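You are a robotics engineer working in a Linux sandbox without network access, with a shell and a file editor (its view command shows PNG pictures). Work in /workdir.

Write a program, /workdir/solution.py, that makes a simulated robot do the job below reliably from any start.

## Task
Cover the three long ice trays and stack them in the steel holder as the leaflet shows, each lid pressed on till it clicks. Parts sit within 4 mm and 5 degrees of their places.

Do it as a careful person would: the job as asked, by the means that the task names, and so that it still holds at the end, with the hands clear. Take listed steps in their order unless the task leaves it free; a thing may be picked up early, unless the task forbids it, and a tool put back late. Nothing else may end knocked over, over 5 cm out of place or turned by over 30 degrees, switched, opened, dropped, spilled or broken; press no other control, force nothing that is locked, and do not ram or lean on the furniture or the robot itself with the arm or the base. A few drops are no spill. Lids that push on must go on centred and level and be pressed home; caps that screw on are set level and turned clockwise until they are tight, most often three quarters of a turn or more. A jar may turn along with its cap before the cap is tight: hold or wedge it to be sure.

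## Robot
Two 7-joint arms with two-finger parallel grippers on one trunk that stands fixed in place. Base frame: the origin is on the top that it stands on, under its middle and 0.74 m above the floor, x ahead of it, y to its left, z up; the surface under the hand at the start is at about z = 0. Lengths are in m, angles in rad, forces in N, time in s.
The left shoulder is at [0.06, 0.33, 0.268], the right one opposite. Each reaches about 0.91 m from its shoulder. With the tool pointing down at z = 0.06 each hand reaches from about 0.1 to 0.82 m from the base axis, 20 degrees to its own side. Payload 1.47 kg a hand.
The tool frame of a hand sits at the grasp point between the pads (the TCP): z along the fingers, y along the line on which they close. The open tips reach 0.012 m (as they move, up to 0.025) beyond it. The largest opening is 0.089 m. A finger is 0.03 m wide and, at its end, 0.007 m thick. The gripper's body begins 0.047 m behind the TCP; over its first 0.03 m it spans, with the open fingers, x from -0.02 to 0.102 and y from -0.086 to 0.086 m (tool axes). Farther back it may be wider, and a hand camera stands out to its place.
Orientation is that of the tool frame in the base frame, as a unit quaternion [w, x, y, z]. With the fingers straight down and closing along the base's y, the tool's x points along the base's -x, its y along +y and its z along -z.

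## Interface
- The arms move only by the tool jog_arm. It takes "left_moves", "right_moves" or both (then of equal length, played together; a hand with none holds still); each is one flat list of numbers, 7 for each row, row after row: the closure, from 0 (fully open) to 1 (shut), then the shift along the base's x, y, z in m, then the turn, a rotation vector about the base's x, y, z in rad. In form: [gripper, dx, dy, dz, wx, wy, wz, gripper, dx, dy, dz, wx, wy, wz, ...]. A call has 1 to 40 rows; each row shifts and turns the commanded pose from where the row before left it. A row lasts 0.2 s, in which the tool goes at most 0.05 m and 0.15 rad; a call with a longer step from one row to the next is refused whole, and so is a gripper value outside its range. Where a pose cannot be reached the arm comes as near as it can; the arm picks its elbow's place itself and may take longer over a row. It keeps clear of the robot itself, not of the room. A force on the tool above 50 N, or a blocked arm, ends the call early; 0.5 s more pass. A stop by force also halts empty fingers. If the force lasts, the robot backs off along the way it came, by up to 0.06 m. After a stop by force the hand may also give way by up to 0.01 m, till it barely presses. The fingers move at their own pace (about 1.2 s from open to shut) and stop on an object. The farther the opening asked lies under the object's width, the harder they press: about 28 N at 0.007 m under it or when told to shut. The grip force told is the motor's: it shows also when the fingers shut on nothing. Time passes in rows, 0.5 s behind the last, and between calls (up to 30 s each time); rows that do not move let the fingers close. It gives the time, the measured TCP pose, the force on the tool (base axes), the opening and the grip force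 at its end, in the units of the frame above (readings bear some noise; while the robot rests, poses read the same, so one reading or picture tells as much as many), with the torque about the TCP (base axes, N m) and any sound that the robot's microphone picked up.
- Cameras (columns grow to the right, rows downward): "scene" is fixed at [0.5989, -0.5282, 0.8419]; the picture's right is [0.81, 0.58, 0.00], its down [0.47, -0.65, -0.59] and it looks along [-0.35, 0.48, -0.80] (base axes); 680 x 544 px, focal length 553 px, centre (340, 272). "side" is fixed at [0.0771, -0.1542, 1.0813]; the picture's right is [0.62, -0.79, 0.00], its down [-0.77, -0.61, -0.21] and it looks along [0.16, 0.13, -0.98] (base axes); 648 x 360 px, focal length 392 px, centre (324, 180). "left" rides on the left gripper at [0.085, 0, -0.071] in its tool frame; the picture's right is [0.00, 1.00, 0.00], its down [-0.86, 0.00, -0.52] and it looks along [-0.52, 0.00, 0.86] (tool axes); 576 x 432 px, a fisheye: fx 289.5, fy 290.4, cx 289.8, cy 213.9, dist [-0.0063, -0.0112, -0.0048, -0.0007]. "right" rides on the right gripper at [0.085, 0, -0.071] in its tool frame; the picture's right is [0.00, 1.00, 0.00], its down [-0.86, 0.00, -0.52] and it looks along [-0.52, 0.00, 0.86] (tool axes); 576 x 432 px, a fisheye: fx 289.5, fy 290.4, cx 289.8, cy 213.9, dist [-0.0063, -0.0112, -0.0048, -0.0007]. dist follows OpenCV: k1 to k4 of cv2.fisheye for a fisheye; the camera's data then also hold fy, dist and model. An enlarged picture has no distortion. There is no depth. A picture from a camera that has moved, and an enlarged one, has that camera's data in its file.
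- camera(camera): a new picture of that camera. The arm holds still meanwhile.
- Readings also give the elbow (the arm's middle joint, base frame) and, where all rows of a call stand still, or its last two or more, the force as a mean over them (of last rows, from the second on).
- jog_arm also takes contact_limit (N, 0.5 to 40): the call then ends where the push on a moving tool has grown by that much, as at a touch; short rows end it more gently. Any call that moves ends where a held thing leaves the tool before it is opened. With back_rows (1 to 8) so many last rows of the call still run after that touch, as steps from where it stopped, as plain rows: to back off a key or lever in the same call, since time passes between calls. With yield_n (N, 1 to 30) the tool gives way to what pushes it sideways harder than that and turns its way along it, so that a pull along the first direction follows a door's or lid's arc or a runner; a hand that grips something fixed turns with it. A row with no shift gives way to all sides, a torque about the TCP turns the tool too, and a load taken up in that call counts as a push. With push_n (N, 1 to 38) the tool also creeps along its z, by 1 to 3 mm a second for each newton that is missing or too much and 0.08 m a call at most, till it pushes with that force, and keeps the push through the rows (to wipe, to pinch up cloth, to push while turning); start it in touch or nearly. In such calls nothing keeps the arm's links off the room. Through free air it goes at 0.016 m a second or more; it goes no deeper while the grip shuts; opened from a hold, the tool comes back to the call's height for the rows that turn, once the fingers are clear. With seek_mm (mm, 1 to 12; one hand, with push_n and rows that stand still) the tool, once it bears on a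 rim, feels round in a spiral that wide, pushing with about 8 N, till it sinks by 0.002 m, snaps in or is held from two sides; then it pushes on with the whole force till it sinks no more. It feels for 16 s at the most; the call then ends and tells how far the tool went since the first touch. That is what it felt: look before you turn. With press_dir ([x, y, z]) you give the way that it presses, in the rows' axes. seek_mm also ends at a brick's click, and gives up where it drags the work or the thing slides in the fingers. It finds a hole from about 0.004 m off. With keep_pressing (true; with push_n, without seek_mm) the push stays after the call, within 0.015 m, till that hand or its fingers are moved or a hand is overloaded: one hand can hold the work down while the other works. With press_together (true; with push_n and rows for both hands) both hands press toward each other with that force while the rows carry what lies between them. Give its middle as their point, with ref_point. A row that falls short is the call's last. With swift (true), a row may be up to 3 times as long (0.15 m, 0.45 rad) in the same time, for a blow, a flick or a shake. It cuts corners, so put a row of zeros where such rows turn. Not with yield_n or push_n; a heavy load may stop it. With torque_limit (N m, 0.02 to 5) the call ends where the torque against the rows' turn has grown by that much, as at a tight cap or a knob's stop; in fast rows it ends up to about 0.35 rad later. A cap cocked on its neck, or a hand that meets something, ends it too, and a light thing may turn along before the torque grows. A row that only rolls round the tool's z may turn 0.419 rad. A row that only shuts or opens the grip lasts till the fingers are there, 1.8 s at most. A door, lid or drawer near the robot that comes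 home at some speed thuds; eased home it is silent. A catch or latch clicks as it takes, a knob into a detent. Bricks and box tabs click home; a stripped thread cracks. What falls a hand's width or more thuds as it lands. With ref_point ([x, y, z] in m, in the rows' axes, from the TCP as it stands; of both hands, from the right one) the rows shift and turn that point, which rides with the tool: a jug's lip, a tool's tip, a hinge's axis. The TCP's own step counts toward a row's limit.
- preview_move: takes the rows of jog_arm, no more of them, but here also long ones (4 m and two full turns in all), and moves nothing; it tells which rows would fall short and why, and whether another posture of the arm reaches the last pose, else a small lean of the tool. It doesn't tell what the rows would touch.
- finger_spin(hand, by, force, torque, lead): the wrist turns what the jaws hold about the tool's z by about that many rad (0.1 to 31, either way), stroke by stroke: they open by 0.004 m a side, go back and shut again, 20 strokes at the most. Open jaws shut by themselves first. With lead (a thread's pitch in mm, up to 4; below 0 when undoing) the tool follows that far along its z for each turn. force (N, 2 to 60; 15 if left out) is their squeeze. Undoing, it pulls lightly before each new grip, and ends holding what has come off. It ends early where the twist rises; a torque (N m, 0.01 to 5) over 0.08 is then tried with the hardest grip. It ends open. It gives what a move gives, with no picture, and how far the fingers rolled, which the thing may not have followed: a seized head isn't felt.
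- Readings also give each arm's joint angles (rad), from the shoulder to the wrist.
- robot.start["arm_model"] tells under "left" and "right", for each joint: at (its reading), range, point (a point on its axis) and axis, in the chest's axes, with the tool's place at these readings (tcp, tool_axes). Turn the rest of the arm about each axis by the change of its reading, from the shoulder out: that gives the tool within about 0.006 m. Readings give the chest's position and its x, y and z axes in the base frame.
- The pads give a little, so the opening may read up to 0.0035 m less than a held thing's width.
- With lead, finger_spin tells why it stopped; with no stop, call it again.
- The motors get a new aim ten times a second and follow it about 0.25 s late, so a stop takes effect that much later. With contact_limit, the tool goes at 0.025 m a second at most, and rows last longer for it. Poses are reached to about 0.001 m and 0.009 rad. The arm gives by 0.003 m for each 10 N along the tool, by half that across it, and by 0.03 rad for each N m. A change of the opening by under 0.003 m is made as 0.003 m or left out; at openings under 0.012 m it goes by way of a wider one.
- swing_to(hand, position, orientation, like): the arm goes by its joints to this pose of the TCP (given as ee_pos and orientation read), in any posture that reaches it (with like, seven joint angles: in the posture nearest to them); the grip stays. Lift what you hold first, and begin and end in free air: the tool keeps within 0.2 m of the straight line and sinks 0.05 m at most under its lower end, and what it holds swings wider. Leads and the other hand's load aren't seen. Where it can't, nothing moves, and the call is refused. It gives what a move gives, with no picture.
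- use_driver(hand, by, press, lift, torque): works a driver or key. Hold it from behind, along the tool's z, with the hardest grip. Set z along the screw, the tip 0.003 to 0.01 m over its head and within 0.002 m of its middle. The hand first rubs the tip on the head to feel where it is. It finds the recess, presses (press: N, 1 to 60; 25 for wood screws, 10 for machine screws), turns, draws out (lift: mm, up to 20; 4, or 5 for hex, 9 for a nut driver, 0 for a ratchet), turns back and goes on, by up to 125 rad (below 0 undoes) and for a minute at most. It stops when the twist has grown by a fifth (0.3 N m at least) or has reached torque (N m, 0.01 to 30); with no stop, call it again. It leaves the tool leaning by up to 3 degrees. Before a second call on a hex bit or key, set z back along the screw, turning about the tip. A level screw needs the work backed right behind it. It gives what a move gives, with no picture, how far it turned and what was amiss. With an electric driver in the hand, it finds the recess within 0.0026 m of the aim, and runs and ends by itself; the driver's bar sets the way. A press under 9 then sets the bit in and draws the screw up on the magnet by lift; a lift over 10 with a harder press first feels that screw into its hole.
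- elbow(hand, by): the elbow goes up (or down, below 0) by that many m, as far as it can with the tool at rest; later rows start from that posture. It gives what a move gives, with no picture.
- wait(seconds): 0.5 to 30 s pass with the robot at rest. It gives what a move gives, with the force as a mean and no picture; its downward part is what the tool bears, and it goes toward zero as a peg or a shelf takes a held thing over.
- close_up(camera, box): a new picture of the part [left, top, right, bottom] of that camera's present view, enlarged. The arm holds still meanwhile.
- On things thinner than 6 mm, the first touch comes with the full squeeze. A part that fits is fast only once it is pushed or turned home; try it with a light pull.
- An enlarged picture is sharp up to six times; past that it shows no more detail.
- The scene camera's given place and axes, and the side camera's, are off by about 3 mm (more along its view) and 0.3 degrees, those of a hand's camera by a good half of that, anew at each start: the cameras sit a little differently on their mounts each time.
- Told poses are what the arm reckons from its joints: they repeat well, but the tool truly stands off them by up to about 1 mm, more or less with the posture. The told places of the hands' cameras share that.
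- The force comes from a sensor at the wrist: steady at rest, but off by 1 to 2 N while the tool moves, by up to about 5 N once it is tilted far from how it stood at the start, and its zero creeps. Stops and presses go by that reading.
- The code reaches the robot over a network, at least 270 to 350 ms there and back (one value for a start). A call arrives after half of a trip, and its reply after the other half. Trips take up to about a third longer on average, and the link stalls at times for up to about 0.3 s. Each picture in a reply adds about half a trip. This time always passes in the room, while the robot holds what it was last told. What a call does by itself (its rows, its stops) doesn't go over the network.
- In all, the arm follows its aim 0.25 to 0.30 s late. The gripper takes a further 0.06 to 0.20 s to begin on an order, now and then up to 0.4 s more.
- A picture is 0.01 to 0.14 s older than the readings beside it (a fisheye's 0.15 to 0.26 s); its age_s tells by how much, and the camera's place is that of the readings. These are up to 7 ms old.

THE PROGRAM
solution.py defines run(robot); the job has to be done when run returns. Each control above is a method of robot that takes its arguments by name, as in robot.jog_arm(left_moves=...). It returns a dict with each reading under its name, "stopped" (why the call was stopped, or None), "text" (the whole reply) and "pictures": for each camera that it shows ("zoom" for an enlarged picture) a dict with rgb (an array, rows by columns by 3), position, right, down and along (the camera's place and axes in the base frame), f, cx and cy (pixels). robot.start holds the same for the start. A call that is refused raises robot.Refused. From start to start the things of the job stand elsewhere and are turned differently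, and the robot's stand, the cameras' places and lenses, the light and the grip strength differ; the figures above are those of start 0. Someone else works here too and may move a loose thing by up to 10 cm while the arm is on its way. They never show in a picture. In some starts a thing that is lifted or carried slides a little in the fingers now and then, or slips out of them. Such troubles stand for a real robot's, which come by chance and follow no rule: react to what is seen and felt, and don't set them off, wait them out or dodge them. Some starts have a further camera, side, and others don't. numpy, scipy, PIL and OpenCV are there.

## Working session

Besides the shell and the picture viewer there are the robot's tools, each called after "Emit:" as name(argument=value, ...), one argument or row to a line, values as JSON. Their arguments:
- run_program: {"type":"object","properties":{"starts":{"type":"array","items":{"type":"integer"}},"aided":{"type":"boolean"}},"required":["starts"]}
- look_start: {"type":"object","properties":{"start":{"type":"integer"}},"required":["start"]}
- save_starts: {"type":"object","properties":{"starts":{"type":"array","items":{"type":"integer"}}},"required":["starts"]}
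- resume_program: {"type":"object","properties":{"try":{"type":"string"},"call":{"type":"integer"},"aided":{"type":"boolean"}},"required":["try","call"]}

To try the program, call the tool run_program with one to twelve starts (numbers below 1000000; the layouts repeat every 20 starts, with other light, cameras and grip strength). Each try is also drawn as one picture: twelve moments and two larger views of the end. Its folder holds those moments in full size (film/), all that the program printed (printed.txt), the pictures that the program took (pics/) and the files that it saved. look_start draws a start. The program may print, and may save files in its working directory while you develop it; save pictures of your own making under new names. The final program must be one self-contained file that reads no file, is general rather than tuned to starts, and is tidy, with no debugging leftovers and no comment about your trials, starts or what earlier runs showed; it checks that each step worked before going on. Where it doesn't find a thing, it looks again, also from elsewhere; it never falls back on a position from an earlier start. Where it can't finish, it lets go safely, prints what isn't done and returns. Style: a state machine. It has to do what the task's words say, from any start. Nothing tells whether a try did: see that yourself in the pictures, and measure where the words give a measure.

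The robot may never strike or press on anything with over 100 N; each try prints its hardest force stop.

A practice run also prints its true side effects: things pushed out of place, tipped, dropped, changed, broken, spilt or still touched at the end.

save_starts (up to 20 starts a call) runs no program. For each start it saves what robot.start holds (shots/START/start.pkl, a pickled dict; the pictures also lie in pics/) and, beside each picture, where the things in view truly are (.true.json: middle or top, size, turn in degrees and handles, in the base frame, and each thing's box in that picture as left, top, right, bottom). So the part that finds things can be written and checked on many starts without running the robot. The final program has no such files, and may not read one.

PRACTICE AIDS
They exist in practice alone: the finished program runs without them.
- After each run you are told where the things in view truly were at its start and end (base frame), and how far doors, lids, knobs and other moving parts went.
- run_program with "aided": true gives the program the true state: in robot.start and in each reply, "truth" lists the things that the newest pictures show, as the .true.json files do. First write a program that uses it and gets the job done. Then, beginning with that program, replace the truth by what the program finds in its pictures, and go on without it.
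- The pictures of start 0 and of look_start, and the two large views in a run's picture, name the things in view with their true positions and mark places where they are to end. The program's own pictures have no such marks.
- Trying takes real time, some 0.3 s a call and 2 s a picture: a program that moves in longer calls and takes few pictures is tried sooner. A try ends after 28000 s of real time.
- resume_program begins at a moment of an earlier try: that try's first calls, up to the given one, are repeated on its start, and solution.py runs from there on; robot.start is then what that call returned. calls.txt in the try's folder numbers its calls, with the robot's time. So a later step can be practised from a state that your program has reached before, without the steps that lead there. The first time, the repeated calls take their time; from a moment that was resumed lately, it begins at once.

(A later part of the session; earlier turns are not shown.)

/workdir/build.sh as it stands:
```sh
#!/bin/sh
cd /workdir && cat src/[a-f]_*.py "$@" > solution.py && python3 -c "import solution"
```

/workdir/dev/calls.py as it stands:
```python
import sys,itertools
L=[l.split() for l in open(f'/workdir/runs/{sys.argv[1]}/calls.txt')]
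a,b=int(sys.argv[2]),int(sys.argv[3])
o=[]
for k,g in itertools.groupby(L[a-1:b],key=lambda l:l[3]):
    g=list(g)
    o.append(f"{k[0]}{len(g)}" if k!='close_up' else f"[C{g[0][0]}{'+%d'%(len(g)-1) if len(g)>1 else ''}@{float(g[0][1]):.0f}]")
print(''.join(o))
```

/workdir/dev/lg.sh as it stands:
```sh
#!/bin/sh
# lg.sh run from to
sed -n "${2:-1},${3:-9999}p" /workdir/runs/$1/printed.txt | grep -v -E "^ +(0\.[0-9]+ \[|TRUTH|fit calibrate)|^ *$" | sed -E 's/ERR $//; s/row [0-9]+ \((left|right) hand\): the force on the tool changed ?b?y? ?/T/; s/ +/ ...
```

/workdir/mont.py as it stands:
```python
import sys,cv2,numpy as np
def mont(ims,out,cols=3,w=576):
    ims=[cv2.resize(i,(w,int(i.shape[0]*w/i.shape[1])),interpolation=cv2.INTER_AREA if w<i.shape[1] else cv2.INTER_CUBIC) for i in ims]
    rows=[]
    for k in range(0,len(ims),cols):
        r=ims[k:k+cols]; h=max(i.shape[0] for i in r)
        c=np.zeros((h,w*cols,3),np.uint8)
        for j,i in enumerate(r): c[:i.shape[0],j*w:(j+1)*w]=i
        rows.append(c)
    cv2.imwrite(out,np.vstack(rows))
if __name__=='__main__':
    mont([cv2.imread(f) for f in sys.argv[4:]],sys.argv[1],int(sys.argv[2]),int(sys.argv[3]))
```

Emit:
resume_program(
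  try="037_start96",
  call=284,
  aided=true,
)

```text
start 96: the program ran to its end; ended at 2091 s after 981 calls; force stops 0; side effects: none; picture: runs/039_start96/film.png
truly, at the start (base frame, m): steel freezer holder middle [0.32, -0.09, 0.065], turned -99.0 degrees; long black ice tray middle [0.273, 0.186, 0.028], turned -91.0 degrees; long red ice tray middle [0.356, 0.184, 0.028], turned -91.0 degrees; long teal ice tray middle [0.19, 0.188, 0.028], turned -91.0 degrees; long milky lid middle [0.184, -0.385, 0.022], turned 85.0 degrees; long milky lid middle [0.285, -0.369, 0.022], turned -107.0 degrees; long milky lid middle [0.361, -0.404, 0.022], turned -103.0 degrees; ice tray leaflet middle [0.549, -0.034, 0.133], turned -91.0 degrees; blue tray board middle [0.273, 0.186, 0.006], turned -91.0 degrees; blue lid board middle [0.28, -0.385, 0.008], turned -103.0 degrees
truly, at the end (base frame, m): steel freezer holder middle [0.319, -0.091, 0.065], turned -97.0 degrees; long black ice tray middle [0.319, -0.092, 0.028], turned -96.0 degrees; long red ice tray middle [0.32, -0.091, 0.071], turned -97.0 degrees; long teal ice tray middle [0.32, -0.091, 0.113], turned -97.0 degrees; long milky lid middle [0.32, -0.091, 0.132], turned -97.0 degrees; long milky lid middle [0.319, -0.092, 0.047], turned -97.0 degrees; long milky lid middle [0.32, -0.091, 0.089], turned -97.0 degrees; blue lid board middle [0.28, -0.385, 0.008], turned -103.0 degrees; blue tray board middle [0.273, 0.186, 0.006], turned -91.0 degrees
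```

```bash
cd /workdir; ./build.sh; dev/lg.sh 039_start96 20 999 170 | grep -v parked; grep TRUTH runs/039_start96/printed.txt | sed -E 's/\([^()]*(black|red|teal|free|0\.047\]|0\.089\])[^()]*\),?//g' | cut -c1-200
```

```text
[588s call 106] plan 5
plan: no lid is to be seen
[588s call 106] recover 5
[606s call 108] survey 5
[649s call 160] plan 5
plan: no lid is to be seen
[649s call 160] recover 5
[670s call 162] survey 5
[710s call 210] search_holder 5
[733s call 214] press_lid 5
 jog {'contact_limit': 3} T z 0.1583 [-0.5 0.4 13.8] F [ 0.1 1.2 -0.4] 0.0196 0.0
 jog {'contact_limit': 3} T z 0.1582 [-0.2 0.5 13.7] F [0.1 1.2 0.4] 0.0196 0.0
[762s call 229] plan 5
 grasp right off [-0. 0. 11.] lean -0.00 open 0.074 True UPRIGHT strain 0.00
[762s call 229] brush 5
 jog {'contact_limit': 3} T z 0.1105 F [ 0. 1.5 -0.4] 0.0199 0.1
 jog {'contact_limit': 3} T z 0.1104 F [-0.6 1.1 -0.2] 0.0196 0.1
brush: no lid is to be seen
[887s call 274] recover 5
[889s call 276] survey 5
[931s call 328] search_holder 5
[959s call 332] press_lid 5
 jog {'contact_limit': 3} T z 0.1582 [-1.9 -0.9 13.7] F [-0.3 1.3 0.9] 0.0196 0.1
 jog {'contact_limit': 3} T z 0.1582 [-1.5 -0.8 13.7] F [-0.3 0.8 0.9] 0.0196 0.1
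[987s call 347] plan 5
 grasp right off [-0. 0. 11.] lean -0.00 open 0.074 True UPRIGHT strain 0.00
[987s call 347] brush 5
 jog {'contact_limit': 3} T z 0.0894 F [-0.7 0.7 1. ] 0.0199 0.1
 jog {'contact_limit': 3} T z 0.0888 F [-0.1 1.1 0.3] 0.0199 0.0
brush: no lid is to be seen
[1116s call 387] recover 5
[1118s call 389] survey 5
 lid 0.40 [ 476.9 -123. 22.5] [ -11.5 -160.5 -24.5 6.4 8. 0. ]
[1161s call 437] search_holder 5
[1182s call 441] press_lid 5
 jog {'contact_limit': 3} T z 0.1584 [-1.1 -0.1 13.9] F [-0.5 1.4 1.8] 0.0196 0.1
 jog {'contact_limit': 3} T z 0.1581 [-0.4 -0.1 13.6] F [-0.6 1.1 3.1] 0.0196 0.0
[1212s call 457] plan 5
 grasp right off [-0. 0. 11.] lean -0.00 open 0.074 True UPRIGHT strain 0.00
[1212s call 457] slide 5
slide: there is no way to take the lid
[1212s call 457] recover 5
[1224s call 459] survey 5
[1266s call 511] plan 5
 grasp right off [-0. 0. 11.] lean -0.00 open 0.074 True UPRIGHT strain 0.00
[1266s call 511] brush 5
 jog {'contact_limit': 3} T z 0.1268 F [-0.4 1.7 0. ] 0.0196 0.0
 jog {'contact_limit': 3} T z 0.1254 F [-0.6 1.1 0.2] 0.0193 0.1
 jog {'contact_limit': 3} T z 0.1109 F [-0.4 1.6 0.3] 0.0199 0.0
brush: no lid is to be seen
[1395s call 552] recover 5
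[1397s call 554] survey 5
 lid 0.40 [ 476.8 -123.1 22.9] [ -12.7 -160.5 -24.1 6.6 8.2 0. ]
[1438s call 602] search_holder 5
[1461s call 606] press_lid 5
 jog {'contact_limit': 3} T z 0.1583 [-1.1 -0.6 13.8] F [-0.3 1.5 0.8] 0.0199 0.6
 jog {'contact_limit': 3} T z 0.1583 [-1.1 -0.5 13.8] F [-0.1 1.7 0.6] 0.0199 0.1
[1489s call 621] plan 5
 grasp right off [-0. 0. 11.] lean -0.00 open 0.074 True UPRIGHT strain 0.00
[1489s call 621] slide 5
slide: there is no way to take the lid
[1489s call 621] recover 5
[1501s call 623] survey 5
[1542s call 675] plan 5
 grasp right off [-0. 0. 11.] lean -0.00 open 0.074 True UPRIGHT strain 0.00
[1542s call 675] brush 5
 jog {'contact_limit': 3} T z 0.1518 F [-0.4 1.8 -0.1] 0.0199 0.0
 jog {'contact_limit': 3} T z 0.1509 F [-0.6 1.8 -0.2] 0.0199 0.1
brush: no lid is to be seen
[1678s call 713] recover 5
[1681s call 715] survey 5
 lid 0.68 [ 236. -191.6 15.4] [-0.6 -1. 2.4 0. 4.4 4. ]
[1722s call 763] search_holder 5
[1745s call 767] press_lid 5
 jog {'contact_limit': 3} T z 0.1584 [-0.1 1.1 13.9] F [ 0.1 1.4 -0.5] 0.0199 0.0
 jog {'contact_limit': 3} T z 0.1583 [-0.4 -0.2 13.8] F [-0.1 1.2 0.2] 0.0199 0.1
[1774s call 782] plan 5
 grasp right off [14. -0. 6.5] lean 0.35 open 0.074 True UPRIGHT strain 0.65
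[1777s call 784] sight_holder 5
 fit fit_seated_tray 0.79 moved [0.1 0.1 0.6 0. 0.2 0.1] ERR [-0.5 -0.3 0.6 0.2 0.2 0. ]
[1780s call 786] approach 5
 fit approach 0.66 moved [ 0. -0.2 -0.1 -0. -0. -0.2] ERR [-0.6 -1.2 2.3 -0.2 4.4 4. ]
[1787s call 789] pick 5
pick: the part slipped out of the fingers
[1796s call 793] recover 5
[1804s call 798] survey 5
 lid 0.57 [ 158.3 -262.3 16.6] [ -1.6 -0.9 1.6 -0.2 4. 171. ]
[1848s call 850] search_holder 5
[1875s call 854] press_lid 5
 jog {'contact_limit': 3} T z 0.1583 [-1.3 -1. 13.8] F [0.2 1.2 0.5] 0.0199 0.0
 jog {'contact_limit': 3} T z 0.1582 [-1.3 -1. 13.7] F [-0.1 0.9 0.4] 0.0199 0.1
[1904s call 869] plan 5
 grasp right off [-21. 0. 5.3] lean -0.45 open 0.074 True UPRIGHT strain 0.27
[1906s call 871] sight_holder 5
 fit fit_seated_tray 0.85 moved [ 0. -0. 0. -0. 0.3 0.2] ERR [ 0.3 -0.3 0. 0.2 0.3 0. ]
[1909s call 873] approach 5
 fit approach 0.61 moved [ 2.2 0. -0.2 -0. 0. -0.3] ERR [ 0.7 -0.9 1.3 -0.5 4. 171. ]
[1917s call 876] pick 5
[1926s call 880] carry 5
 fit carry 0.65 moved [-0.2 1.8 -0. 0. -0. -0.7] ERR [ 0.1 1.4 -0. -0.7 0. 0. ]
 fit fit_held 0.71 moved [-0.1 0.7 1.6 0.1 -4.7 -0. ] ERR [ 2.3 0.6 -3.5 -0.9 1.2 169. ] x22
[1934s call 889] insert 5
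[1937s call 891] set_down 5
 jog {'contact_limit': 4} T z 0.1614 [-0.6 -0.3 8.5] F [0.1 1.2 0.1] 0.0389 1.9
 jog {'contact_limit': 4} T z 0.1613 [-0.7 -0.2 8.4] F [0.1 1. 0.8] 0.0389 2.0
[1945s call 896] press_lid 5
 jog {'contact_limit': 3} T z 0.1691 [30.1 -1.2 16.2] F [0.2 0.8 0.6] 0.0437 0.1
 jog {'contact_limit': 3} T z 0.1691 [30. -0.8 16.2] F [0.2 1.1 0.3] 0.0437 0.8
 jog {'contact_limit': 3} T z 0.1626 [29.6 -0.5 9.7] F [0.3 0.9 0.5] 0.0196 0.1
 jog {'contact_limit': 3} T z 0.1626 [29.6 -0.4 9.7] F [0.1 0.8 0.5] 0.0196 0.0
[1973s call 913] retake 5
[1986s call 918] hand_over 5
 fit fit_held 0.90 moved [-4.2 -0.2 -2.1 -0.1 -1.1 0.3] ERR [ 0.2 -0.3 -1.1 -0.4 24. 156. ] x1
 fit fit_seated_tray 0.82 moved [ 0.6 0. 0. 0. -0.3 0.1] ERR [ 0.7 -0.5 0. 0.4 0.3 0. ]
[2034s call 941] carry 5
 fit carry 0.78 moved [-0.1 0.3 0. 0. -0. 0.3] ERR [ 0. -0.2 0. 0.5 0. 0. ]
 fit fit_held 0.84 moved [-0.9 0.6 -7.5 0.1 -1.6 -0. ] ERR [-0.8 -0.1 -1.9 0.2 1.5 2. ] x1
[2046s call 952] insert 5
[2049s call 954] set_down 5
 jog {'contact_limit': 4} T z 0.1510 [-1.2 0.2 -0.6] F [-0.5 -0.4 3.6] 0.0532 27.9
 jog {'contact_limit': 4} T z 0.1511 [-0.7 -0.1 -0.5] F [-1. -0.7 3.8] 0.0532 27.2
[2058s call 959] press_lid 5
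 jog {'contact_limit': 3} T z 0.1629 [-15.9 0.1 11.3] F [-0.2 -0.5 2.7] 0.0437 0.2
 jog {'contact_limit': 3} T z 0.1628 [-15.5 0.8 11.2] F [ 0. -0.8 2.8] 0.044 0.9
 jog {'contact_limit': 3} T z 0.1622 [-15.8 0.5 10.6] F [-0.2 -0.8 2.7] 0.0199 0.1
 jog {'contact_limit': 3} T z 0.1622 [-16. 0.5 10.6] F [-0.5 -0.8 2.7] 0.0199 0.1
 jog {'push_n': 10}  z 0.1618 [-16.1 0.6 10.2] F [-0.3 -0.2 11.5] 0.0199 0.0
 jog {'push_n': 18} | heard snap z 0.1606 [-15.8 0.7 9. ] F [-1.1 1. 17.6] 0.0204 0.1
[2083s call 973] advance 6
All three trays are covered and stacked.
FINAL [(1.0, 0.1, 28, 1, 0), (1.0, 0.1, 47, 0, 0), (-0.1, 1.0, 71, 0, 0), (-0.1, 1.0, 89, 0, 0), (-0.1, 1.0, 113, 0, 0), (-0.1, 1.0, 132, 0, 0)]
RESULT 6 setbacks 10 cpu 228
      TRUTH [    ('milky', [0.273, -0.171, 0.106], 83.0, 84),  ]
      TRUTH [    ('milky', [0.273, -0.171, 0.106], 83.0, 84),  ]
      TRUTH [    ('milky', [0.273, -0.171, 0.106], 83.0, 84),  ]
      TRUTH [    ('milky', [0.278, -0.23, 0.076], 96.0, 84),  ]
      TRUTH [    ('milky', [0.287, -0.241, 0.078], 82.0, 45),  ]
      TRUTH [    ('milky', [0.287, -0.241, 0.078], 82.0, 45),  ]
      TRUTH [    ('milky', [0.279, -0.236, 0.079], 86.0, 46),  ]
      TRUTH [    ('milky', [0.279, -0.236, 0.079], 86.0, 46),  ]
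      TRUTH [    ('milky', [0.235, -0.191, 0.013], 89.0, 4),  ]
      TRUTH [    ('milky', [0.157, -0.261, 0.015], 105.0, 171),  ]
```

```bash
cd /workdir && ./build.sh && rm -rf src_v9 && cp -r src src_v9 && awk 'length>120' solution.py | wc -l && grep -c -E "Dev\.|pickle|truth|open\(" solution.py; tail -4 solution.py
```

```text
0
0


def run(robot):
    Job(robot).run()
```

Emit:
run_program(
  starts=[86,87,88,89,90,91,92,100,102,103,113,116],
)

```text
start 86: the program ran to its end; ended at 541 s after 311 calls; force stops 0; side effects: none; picture: runs/040_start86/film.png
truly, at the start (base frame, m): steel freezer holder middle [0.376, 0.046, 0.065], turned -12.0 degrees; long black ice tray middle [0.307, 0.32, 0.028], turned -114.0 degrees; long red ice tray middle [0.382, 0.286, 0.028], turned -114.0 degrees; long teal ice tray middle [0.231, 0.355, 0.028], turned -114.0 degrees; long milky lid middle [0.266, -0.291, 0.022], turned -78.0 degrees; long milky lid middle [0.347, -0.286, 0.022], turned 98.0 degrees; long milky lid middle [0.436, -0.27, 0.022], turned 92.0 degrees; ice tray leaflet middle [0.619, 0.025, 0.133], turned -92.0 degrees; blue lid board middle [0.347, -0.274, 0.008], turned -78.0 degrees; blue tray board middle [0.307, 0.32, 0.006], turned -114.0 degrees
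truly, at the end (base frame, m): steel freezer holder middle [0.376, 0.046, 0.065], turned -12.0 degrees; long black ice tray middle [0.377, 0.046, 0.028], turned 168.0 degrees; long red ice tray middle [0.378, 0.046, 0.071], turned 168.0 degrees; long teal ice tray middle [0.377, 0.046, 0.113], turned -12.0 degrees; long milky lid middle [0.377, 0.046, 0.132], turned 168.0 degrees; long milky lid middle [0.377, 0.046, 0.047], turned -12.0 degrees; long milky lid middle [0.378, 0.046, 0.089], turned -12.0 degrees; blue tray board middle [0.307, 0.32, 0.006], turned -114.0 degrees; blue lid board middle [0.347, -0.274, 0.008], turned -78.0 degrees
All three trays are covered and stacked.

start 87: the program ran to its end; ended at 704 s after 468 calls; force stops 0; side effects: none; picture: runs/040_start87/film.png
truly, at the start (base frame, m): steel freezer holder middle [0.319, 0.085, 0.065], turned -138.0 degrees; long black ice tray middle [0.372, 0.396, 0.028], turned -91.0 degrees; long red ice tray middle [0.455, 0.395, 0.028], turned -91.0 degrees; long teal ice tray middle [0.289, 0.397, 0.028], turned -91.0 degrees; long milky lid middle [0.233, -0.249, 0.022], turned -81.0 degrees; long milky lid middle [0.316, -0.237, 0.022], turned -81.0 degrees; long milky lid middle [0.432, -0.285, 0.016], turned 94.0 degrees; ice tray leaflet middle [0.615, 0.039, 0.133], turned -89.0 degrees; blue lid board middle [0.316, -0.237, 0.008], turned -81.0 degrees; blue tray board middle [0.372, 0.396, 0.006], turned -91.0 degrees
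truly, at the end (base frame, m): steel freezer holder middle [0.319, 0.085, 0.065], turned -138.0 degrees; long black ice tray middle [0.32, 0.085, 0.028], turned -138.0 degrees; long red ice tray middle [0.32, 0.086, 0.071], turned -138.0 degrees; long teal ice tray middle [0.32, 0.085, 0.113], turned 43.0 degrees; long milky lid middle [0.32, 0.086, 0.089], turned -138.0 degrees; long milky lid middle [0.32, 0.085, 0.047], turned -138.0 degrees; long milky lid middle [0.32, 0.085, 0.132], turned 42.0 degrees; blue tray board middle [0.372, 0.396, 0.006], turned -91.0 degrees; blue lid board middle [0.313, -0.236, 0.008], turned -82.0 degrees
insert: the part slipped out of the fingers
pick: the part slipped out of the fingers
All three trays are covered and stacked.

start 88: the program ran to its end; ended at 492 s after 296 calls; force stops 0; side effects: none; picture: runs/040_start88/film.png
truly, at the start (base frame, m): steel freezer holder middle [0.353, -0.082, 0.065], turned 30.0 degrees; long black ice tray middle [0.329, 0.246, 0.028], turned -103.0 degrees; long red ice tray middle [0.41, 0.228, 0.028], turned -103.0 degrees; long teal ice tray middle [0.248, 0.264, 0.028], turned -103.0 degrees; long milky lid middle [0.246, -0.318, 0.022], turned -107.0 degrees; long milky lid middle [0.325, -0.342, 0.022], turned -107.0 degrees; long milky lid middle [0.405, -0.366, 0.022], turned -107.0 degrees; blue lid board middle [0.325, -0.342, 0.008], turned -107.0 degrees; blue tray board middle [0.329, 0.246, 0.006], turned -103.0 degrees; ice tray leaflet middle [0.61, -0.124, 0.133], turned -92.0 degrees
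truly, at the end (base frame, m): steel freezer holder middle [0.353, -0.082, 0.065], turned 30.0 degrees; long black ice tray middle [0.353, -0.082, 0.028], turned -150.0 degrees; long red ice tray middle [0.354, -0.082, 0.071], turned -150.0 degrees; long teal ice tray middle [0.353, -0.083, 0.113], turned -150.0 degrees; long milky lid middle [0.353, -0.083, 0.132], turned -150.0 degrees; long milky lid middle [0.353, -0.082, 0.047], turned -150.0 degrees; long milky lid middle [0.354, -0.082, 0.089], turned -150.0 degrees; blue lid board middle [0.325, -0.342, 0.008], turned -107.0 degrees; blue tray board middle [0.329, 0.246, 0.006], turned -103.0 degrees
All three trays are covered and stacked.

start 89: the program ran to its end; ended at 686 s after 437 calls; force stops 0; side effects: none; picture: runs/040_start89/film.png
truly, at the start (base frame, m): steel freezer holder middle [0.36, 0.051, 0.065], turned 174.0 degrees; long black ice tray middle [0.314, 0.273, 0.028], turned -90.0 degrees; long red ice tray middle [0.397, 0.272, 0.028], turned -90.0 degrees; long teal ice tray middle [0.231, 0.273, 0.028], turned -90.0 degrees; long milky lid middle [0.266, -0.31, 0.019], turned -92.0 degrees; long milky lid middle [0.375, -0.199, 0.017], turned 84.0 degrees; long milky lid middle [0.456, -0.323, 0.022], turned -92.0 degrees; blue lid board middle [0.373, -0.32, 0.008], turned -92.0 degrees; blue tray board middle [0.314, 0.273, 0.006], turned -90.0 degrees; ice tray leaflet middle [0.624, -0.048, 0.133], turned -90.0 degrees
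truly, at the end (base frame, m): steel freezer holder middle [0.358, -0.003, 0.065], turned 177.0 degrees; long black ice tray middle [0.358, -0.002, 0.028], turned -3.0 degrees; long red ice tray middle [0.359, -0.002, 0.071], turned -2.0 degrees; long teal ice tray middle [0.359, -0.002, 0.113], turned 177.0 degrees; long milky lid middle [0.359, -0.002, 0.132], turned 177.0 degrees; long milky lid middle [0.359, -0.002, 0.089], turned -3.0 degrees; long milky lid middle [0.358, -0.002, 0.047], turned 178.0 degrees; blue lid board middle [0.373, -0.32, 0.008], turned -92.0 degrees; blue tray board middle [0.314, 0.273, 0.006], turned -90.0 degrees
sight_holder: the holder is not where it was
approach: the lid is not where it was
All three trays are covered and stacked.

start 90: the program ran to its end; ended at 502 s after 298 calls; force stops 0; side effects: none; picture: runs/040_start90/film.png
truly, at the start (base frame, m): steel freezer holder middle [0.383, -0.094, 0.065], turned -1.0 degrees; long black ice tray middle [0.331, 0.158, 0.028], turned -81.0 degrees; long red ice tray middle [0.413, 0.171, 0.028], turned -81.0 degrees; long teal ice tray middle [0.249, 0.145, 0.028], turned -81.0 degrees; long milky lid middle [0.253, -0.295, 0.022], turned -112.0 degrees; long milky lid middle [0.33, -0.326, 0.022], turned -112.0 degrees; long milky lid middle [0.433, -0.415, 0.018], turned 97.0 degrees; blue lid board middle [0.33, -0.326, 0.008], turned -112.0 degrees; blue tray board middle [0.331, 0.158, 0.006], turned -81.0 degrees; ice tray leaflet middle [0.607, -0.104, 0.133], turned -90.0 degrees
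truly, at the end (base frame, m): steel freezer holder middle [0.383, -0.094, 0.065], turned -1.0 degrees; long black ice tray middle [0.384, -0.094, 0.028], turned -1.0 degrees; long red ice tray middle [0.384, -0.094, 0.071], turned -1.0 degrees; long teal ice tray middle [0.383, -0.094, 0.113], turned 0.0 degrees; long milky lid middle [0.383, -0.094, 0.132], turned 180.0 degrees; long milky lid middle [0.384, -0.094, 0.047], turned 179.0 degrees; long milky lid middle [0.384, -0.094, 0.089], turned 179.0 degrees; blue lid board middle [0.33, -0.326, 0.008], turned -112.0 degrees; blue tray board middle [0.331, 0.158, 0.006], turned -81.0 degrees
All three trays are covered and stacked.

start 91: the program ran to its end; ended at 482 s after 295 calls; force stops 0; side effects: none; picture: runs/040_start91/film.png
truly, at the start (base frame, m): steel freezer holder middle [0.31, -0.024, 0.065], turned 134.0 degrees; long black ice tray middle [0.349, 0.222, 0.028], turned -91.0 degrees; long red ice tray middle [0.432, 0.221, 0.028], turned -91.0 degrees; long teal ice tray middle [0.266, 0.223, 0.028], turned -91.0 degrees; long milky lid middle [0.227, -0.466, 0.02], turned 122.0 degrees; long milky lid middle [0.319, -0.362, 0.022], turned -81.0 degrees; long milky lid middle [0.439, -0.407, 0.019], turned 84.0 degrees; blue lid board middle [0.319, -0.362, 0.008], turned -81.0 degrees; ice tray leaflet middle [0.6, -0.103, 0.133], turned -88.0 degrees; blue tray board middle [0.349, 0.222, 0.006], turned -91.0 degrees
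truly, at the end (base frame, m): steel freezer holder middle [0.31, -0.025, 0.065], turned 134.0 degrees; long black ice tray middle [0.31, -0.025, 0.028], turned -46.0 degrees; long red ice tray middle [0.31, -0.024, 0.071], turned -46.0 degrees; long teal ice tray middle [0.311, -0.024, 0.113], turned -46.0 degrees; long milky lid middle [0.311, -0.024, 0.132], turned -46.0 degrees; long milky lid middle [0.31, -0.025, 0.047], turned 134.0 degrees; long milky lid middle [0.31, -0.024, 0.089], turned 134.0 degrees; blue lid board middle [0.319, -0.361, 0.008], turned -81.0 degrees; blue tray board middle [0.349, 0.222, 0.006], turned -91.0 degrees
All three trays are covered and stacked.

start 92: the program ran to its end; ended at 505 s after 306 calls; force stops 0; side effects: none; picture: runs/040_start92/film.png
truly, at the start (base frame, m): steel freezer holder middle [0.293, -0.097, 0.065], turned -36.0 degrees; long black ice tray middle [0.358, 0.192, 0.028], turned -83.0 degrees; long red ice tray middle [0.445, 0.18, 0.028], turned -84.0 degrees; long teal ice tray middle [0.275, 0.183, 0.028], turned -83.0 degrees; long milky lid middle [0.238, -0.354, 0.021], turned -73.0 degrees; long milky lid middle [0.452, -0.42, 0.018], turned -179.0 degrees; long milky lid middle [0.461, -0.252, 0.015], turned -92.0 degrees; ice tray leaflet middle [0.618, -0.071, 0.133], turned -90.0 degrees; blue lid board middle [0.344, -0.374, 0.008], turned -91.0 degrees; blue tray board middle [0.358, 0.192, 0.006], turned -83.0 degrees
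truly, at the end (base frame, m): steel freezer holder middle [0.293, -0.097, 0.065], turned -36.0 degrees; long black ice tray middle [0.293, -0.097, 0.028], turned -36.0 degrees; long red ice tray middle [0.294, -0.097, 0.071], turned -36.0 degrees; long teal ice tray middle [0.295, -0.096, 0.113], turned -36.0 degrees; long milky lid middle [0.295, -0.096, 0.132], turned -35.0 degrees; long milky lid middle [0.293, -0.097, 0.047], turned -36.0 degrees; long milky lid middle [0.294, -0.097, 0.089], turned -36.0 degrees; blue lid board middle [0.344, -0.373, 0.008], turned -91.0 degrees; blue tray board middle [0.358, 0.192, 0.006], turned -83.0 degrees
All three trays are covered and stacked.

start 100: the program ran to its end; ended at 477 s after 300 calls; force stops 0; side effects: none; picture: runs/040_start100/film.png
truly, at the start (base frame, m): steel freezer holder middle [0.349, 0.049, 0.065], turned 84.0 degrees; long black ice tray middle [0.333, 0.313, 0.028], turned -94.0 degrees; long red ice tray middle [0.415, 0.307, 0.028], turned -94.0 degrees; long teal ice tray middle [0.25, 0.318, 0.028], turned -94.0 degrees; long milky lid middle [0.224, -0.212, 0.015], turned 92.0 degrees; long milky lid middle [0.353, -0.271, 0.022], turned -79.0 degrees; long milky lid middle [0.435, -0.256, 0.022], turned -79.0 degrees; blue lid board middle [0.353, -0.271, 0.008], turned -79.0 degrees; blue tray board middle [0.333, 0.313, 0.006], turned -94.0 degrees; ice tray leaflet middle [0.62, 0.007, 0.133], turned -89.0 degrees
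truly, at the end (base frame, m): steel freezer holder middle [0.349, 0.049, 0.065], turned 84.0 degrees; long black ice tray middle [0.35, 0.048, 0.028], turned -96.0 degrees; long red ice tray middle [0.35, 0.049, 0.071], turned -96.0 degrees; long teal ice tray middle [0.35, 0.05, 0.113], turned -96.0 degrees; long milky lid middle [0.35, 0.05, 0.132], turned 84.0 degrees; long milky lid middle [0.35, 0.048, 0.047], turned -96.0 degrees; long milky lid middle [0.35, 0.049, 0.089], turned -96.0 degrees; blue tray board middle [0.333, 0.313, 0.006], turned -94.0 degrees; blue lid board middle [0.353, -0.271, 0.008], turned -79.0 degrees
All three trays are covered and stacked.

start 102: the program ran to its end; ended at 621 s after 388 calls; force stops 0; side effects: none; picture: runs/040_start102/film.png
truly, at the start (base frame, m): steel freezer holder middle [0.377, -0.014, 0.065], turned 38.0 degrees; long black ice tray middle [0.364, 0.247, 0.028], turned -95.0 degrees; long red ice tray middle [0.447, 0.24, 0.028], turned -95.0 degrees; long teal ice tray middle [0.282, 0.255, 0.028], turned -95.0 degrees; long milky lid middle [0.231, -0.253, 0.02], turned -60.0 degrees; long milky lid middle [0.347, -0.331, 0.02], turned 95.0 degrees; long milky lid middle [0.446, -0.221, 0.019], turned 104.0 degrees; blue lid board middle [0.338, -0.294, 0.008], turned -88.0 degrees; ice tray leaflet middle [0.615, -0.02, 0.133], turned -90.0 degrees; blue tray board middle [0.364, 0.247, 0.006], turned -95.0 degrees
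truly, at the end (base frame, m): steel freezer holder middle [0.377, -0.014, 0.065], turned 38.0 degrees; long black ice tray middle [0.377, -0.014, 0.028], turned -141.0 degrees; long red ice tray middle [0.377, -0.014, 0.071], turned -142.0 degrees; long teal ice tray middle [0.376, -0.015, 0.113], turned -142.0 degrees; long milky lid middle [0.376, -0.015, 0.132], turned 38.0 degrees; long milky lid middle [0.377, -0.014, 0.089], turned 38.0 degrees; long milky lid middle [0.377, -0.014, 0.047], turned -141.0 degrees; blue lid board middle [0.339, -0.294, 0.008], turned -88.0 degrees; blue tray board middle [0.364, 0.247, 0.006], turned -95.0 degrees
carry: the part slipped out of the fingers
All three trays are covered and stacked.

start 103: the program ran to its end; ended at 601 s after 381 calls; force stops 0; side effects: none; picture: runs/040_start103/film.png
truly, at the start (base frame, m): steel freezer holder middle [0.327, 0.034, 0.065], turned -41.0 degrees; long black ice tray middle [0.307, 0.314, 0.028], turned -103.0 degrees; long red ice tray middle [0.388, 0.295, 0.028], turned -103.0 degrees; long teal ice tray middle [0.227, 0.333, 0.028], turned -103.0 degrees; long milky lid middle [0.228, -0.231, 0.019], turned 117.0 degrees; long milky lid middle [0.357, -0.247, 0.022], turned -87.0 degrees; long milky lid middle [0.446, -0.179, 0.019], turned 87.0 degrees; blue lid board middle [0.357, -0.247, 0.008], turned -87.0 degrees; blue tray board middle [0.307, 0.314, 0.006], turned -103.0 degrees; ice tray leaflet middle [0.609, 0.023, 0.133], turned -92.0 degrees
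truly, at the end (base frame, m): steel freezer holder middle [0.327, 0.034, 0.065], turned -40.0 degrees; long black ice tray middle [0.328, 0.035, 0.028], turned -40.0 degrees; long red ice tray middle [0.329, 0.035, 0.071], turned -41.0 degrees; long teal ice tray middle [0.328, 0.034, 0.113], turned -41.0 degrees; long milky lid middle [0.328, 0.034, 0.132], turned 139.0 degrees; long milky lid middle [0.328, 0.035, 0.047], turned -41.0 degrees; long milky lid middle [0.329, 0.035, 0.089], turned 140.0 degrees; blue tray board middle [0.307, 0.314, 0.006], turned -103.0 degrees; blue lid board middle [0.354, -0.245, 0.008], turned -86.0 degrees
approach: the lid is not where it was
All three trays are covered and stacked.

start 113: the program ran to its end; ended at 503 s after 295 calls; force stops 0; side effects: none; picture: runs/040_start113/film.png
truly, at the start (base frame, m): steel freezer holder middle [0.302, 0.077, 0.065], turned -158.0 degrees; long black ice tray middle [0.274, 0.306, 0.029], turned -112.0 degrees; long red ice tray middle [0.371, 0.303, 0.028], turned -111.0 degrees; long teal ice tray middle [0.215, 0.361, 0.028], turned -111.0 degrees; long milky lid middle [0.196, -0.149, 0.018], turned -152.0 degrees; long milky lid middle [0.321, -0.208, 0.022], turned 77.0 degrees; long milky lid middle [0.379, -0.255, 0.022], turned -106.0 degrees; ice tray leaflet middle [0.568, 0.094, 0.133], turned -91.0 degrees; blue lid board middle [0.299, -0.233, 0.008], turned -106.0 degrees; blue tray board middle [0.293, 0.332, 0.006], turned -111.0 degrees
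truly, at the end (base frame, m): steel freezer holder middle [0.302, 0.077, 0.065], turned -158.0 degrees; long black ice tray middle [0.303, 0.077, 0.028], turned 22.0 degrees; long red ice tray middle [0.303, 0.077, 0.071], turned -158.0 degrees; long teal ice tray middle [0.304, 0.076, 0.113], turned 22.0 degrees; long milky lid middle [0.304, 0.076, 0.132], turned 22.0 degrees; long milky lid middle [0.303, 0.077, 0.089], turned 22.0 degrees; long milky lid middle [0.303, 0.077, 0.047], turned -158.0 degrees; blue tray board middle [0.293, 0.331, 0.006], turned -111.0 degrees; blue lid board middle [0.299, -0.233, 0.008], turned -106.0 degrees
All three trays are covered and stacked.

start 116: the program ran to its end; ended at 527 s after 317 calls; force stops 0; side effects: none; picture: runs/040_start116/film.png
truly, at the start (base frame, m): steel freezer holder middle [0.32, -0.09, 0.065], turned -99.0 degrees; long black ice tray middle [0.273, 0.186, 0.028], turned -91.0 degrees; long red ice tray middle [0.356, 0.184, 0.028], turned -91.0 degrees; long teal ice tray middle [0.19, 0.188, 0.028], turned -91.0 degrees; long milky lid middle [0.184, -0.385, 0.022], turned 85.0 degrees; long milky lid middle [0.285, -0.369, 0.022], turned -107.0 degrees; long milky lid middle [0.361, -0.404, 0.022], turned -103.0 degrees; ice tray leaflet middle [0.549, -0.034, 0.133], turned -91.0 degrees; blue lid board middle [0.28, -0.385, 0.008], turned -103.0 degrees; blue tray board middle [0.273, 0.186, 0.006], turned -91.0 degrees
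truly, at the end (base frame, m): steel freezer holder middle [0.32, -0.09, 0.065], turned -99.0 degrees; long black ice tray middle [0.321, -0.091, 0.028], turned -99.0 degrees; long red ice tray middle [0.321, -0.091, 0.071], turned -98.0 degrees; long teal ice tray middle [0.321, -0.091, 0.113], turned -98.0 degrees; long milky lid middle [0.321, -0.091, 0.132], turned 82.0 degrees; long milky lid middle [0.321, -0.091, 0.047], turned -99.0 degrees; long milky lid middle [0.321, -0.091, 0.089], turned -99.0 degrees; blue lid board middle [0.28, -0.385, 0.008], turned -103.0 degrees; blue tray board middle [0.273, 0.186, 0.006], turned -91.0 degrees
All three trays are covered and stacked.
```

```bash
cd /workdir && cmp solution.py runs/040_start86/solution.py && echo same && python - <<'E'
import cv2,glob
from mont import mont
ims=[]
for s in (86,87,88,89,90,91,92,100,102,103,113,116):
    i=cv2.imread(sorted(glob.glob(f'runs/040_start{s}/film/*.png'))[-1]); cv2.putText(i,str(s),(5,35),0,1.2,(0,255,255),3); ims.append(i)
mont(ims,'dev/m1.png',4,400)
E
for s in 87 102 89 103; do python dev/calls.py 040_start$s 58 999 | sed -E 's/(\[C[0-9]+\+[123]@[0-9]+\]p1j1(p1j1)?){5,}/ SURVEY /g' | grep -o -E '.{0,75} SURVEY .{0,40}'; echo; done
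```

```text
same
C65@86]j4p2j1[C73+1@100]p1j5[C81@107]p2j1[C85+1@110]p1j5[C93@117]j4p1j2p1j1 SURVEY p1j2[C152+1@206]p1j1p1j2[C159@220]j2[C16
27+1@501]p1j5[C335@508]j9[C345@523]p1j1p1j2[C351@535]j2[C354@543]j7p1j2p1j1 SURVEY p1j2[C420@628]j2[C423@636]j7p2j1[C434+1@

4+1@106]p1j5[C82@116]j9[C92@137]p1j1p1j2[C98@149]j2[C101@158]j4p2j3p1j2p1j1 SURVEY p1j2[C165@239]j2[C168@248]j4p2j1[C176+1@

j1p1j2[C62@82]j1p1j2p1j1 SURVEY p1j2[C118@157]j2[C121@165]j4p2j1[C129+1@
06+1@492]p1j5[C314@500]j9[C324@516]p1j1p1j2[C330@529]j2[C333@538]j2p1j2p1j1 SURVEY p2j2[C395@610]j2[C398@619]j4p2j1[C406+1@

50+1@402]p1j5[C258@410]j9[C268@426]p1j1p1j2[C274@438]j2[C277@450]j2p1j2p1j1 SURVEY p2j2[C335@524]j2[C338@532]j4p2j1[C346+1@
```

View /workdir/dev/m1.png

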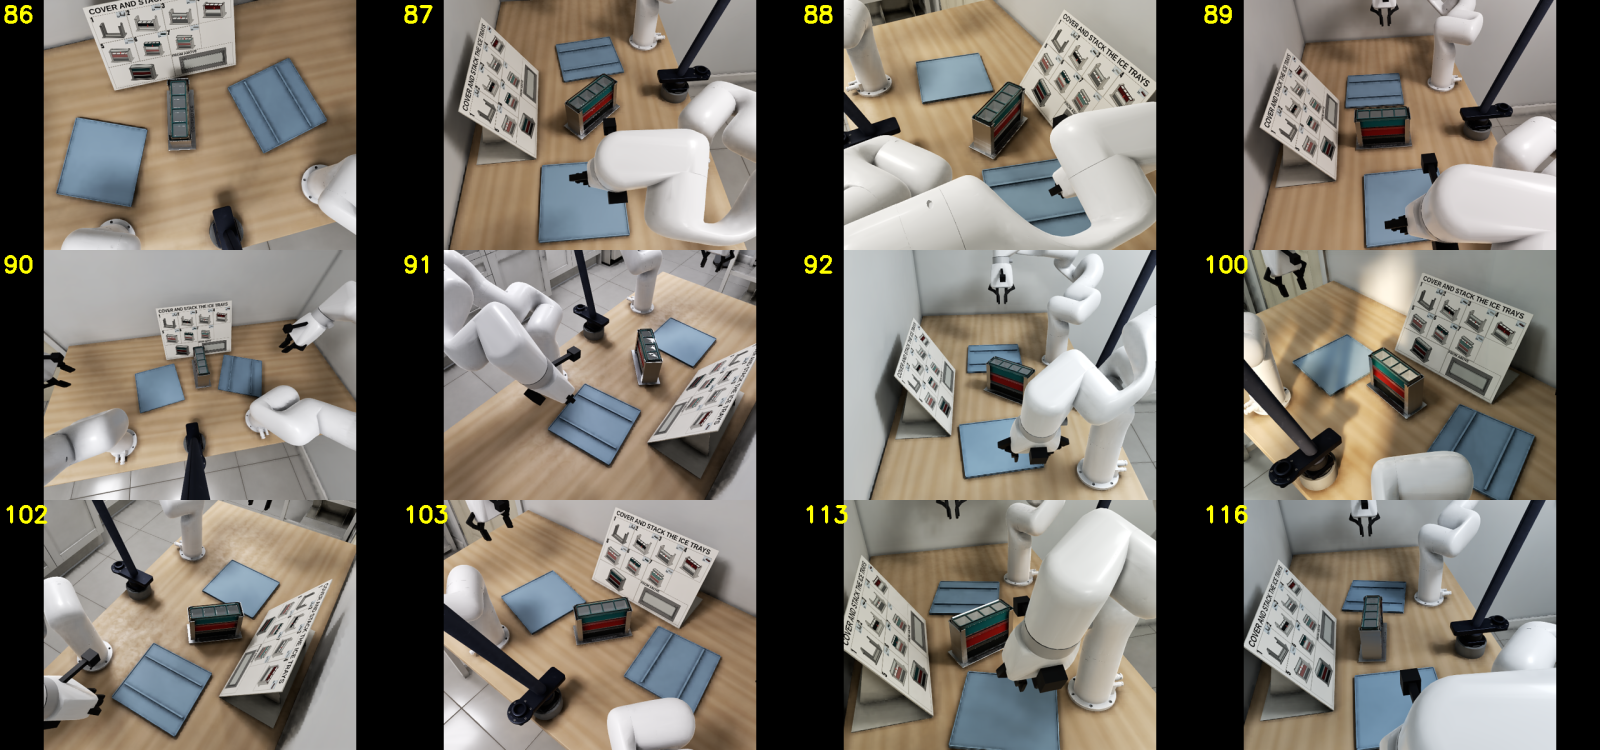

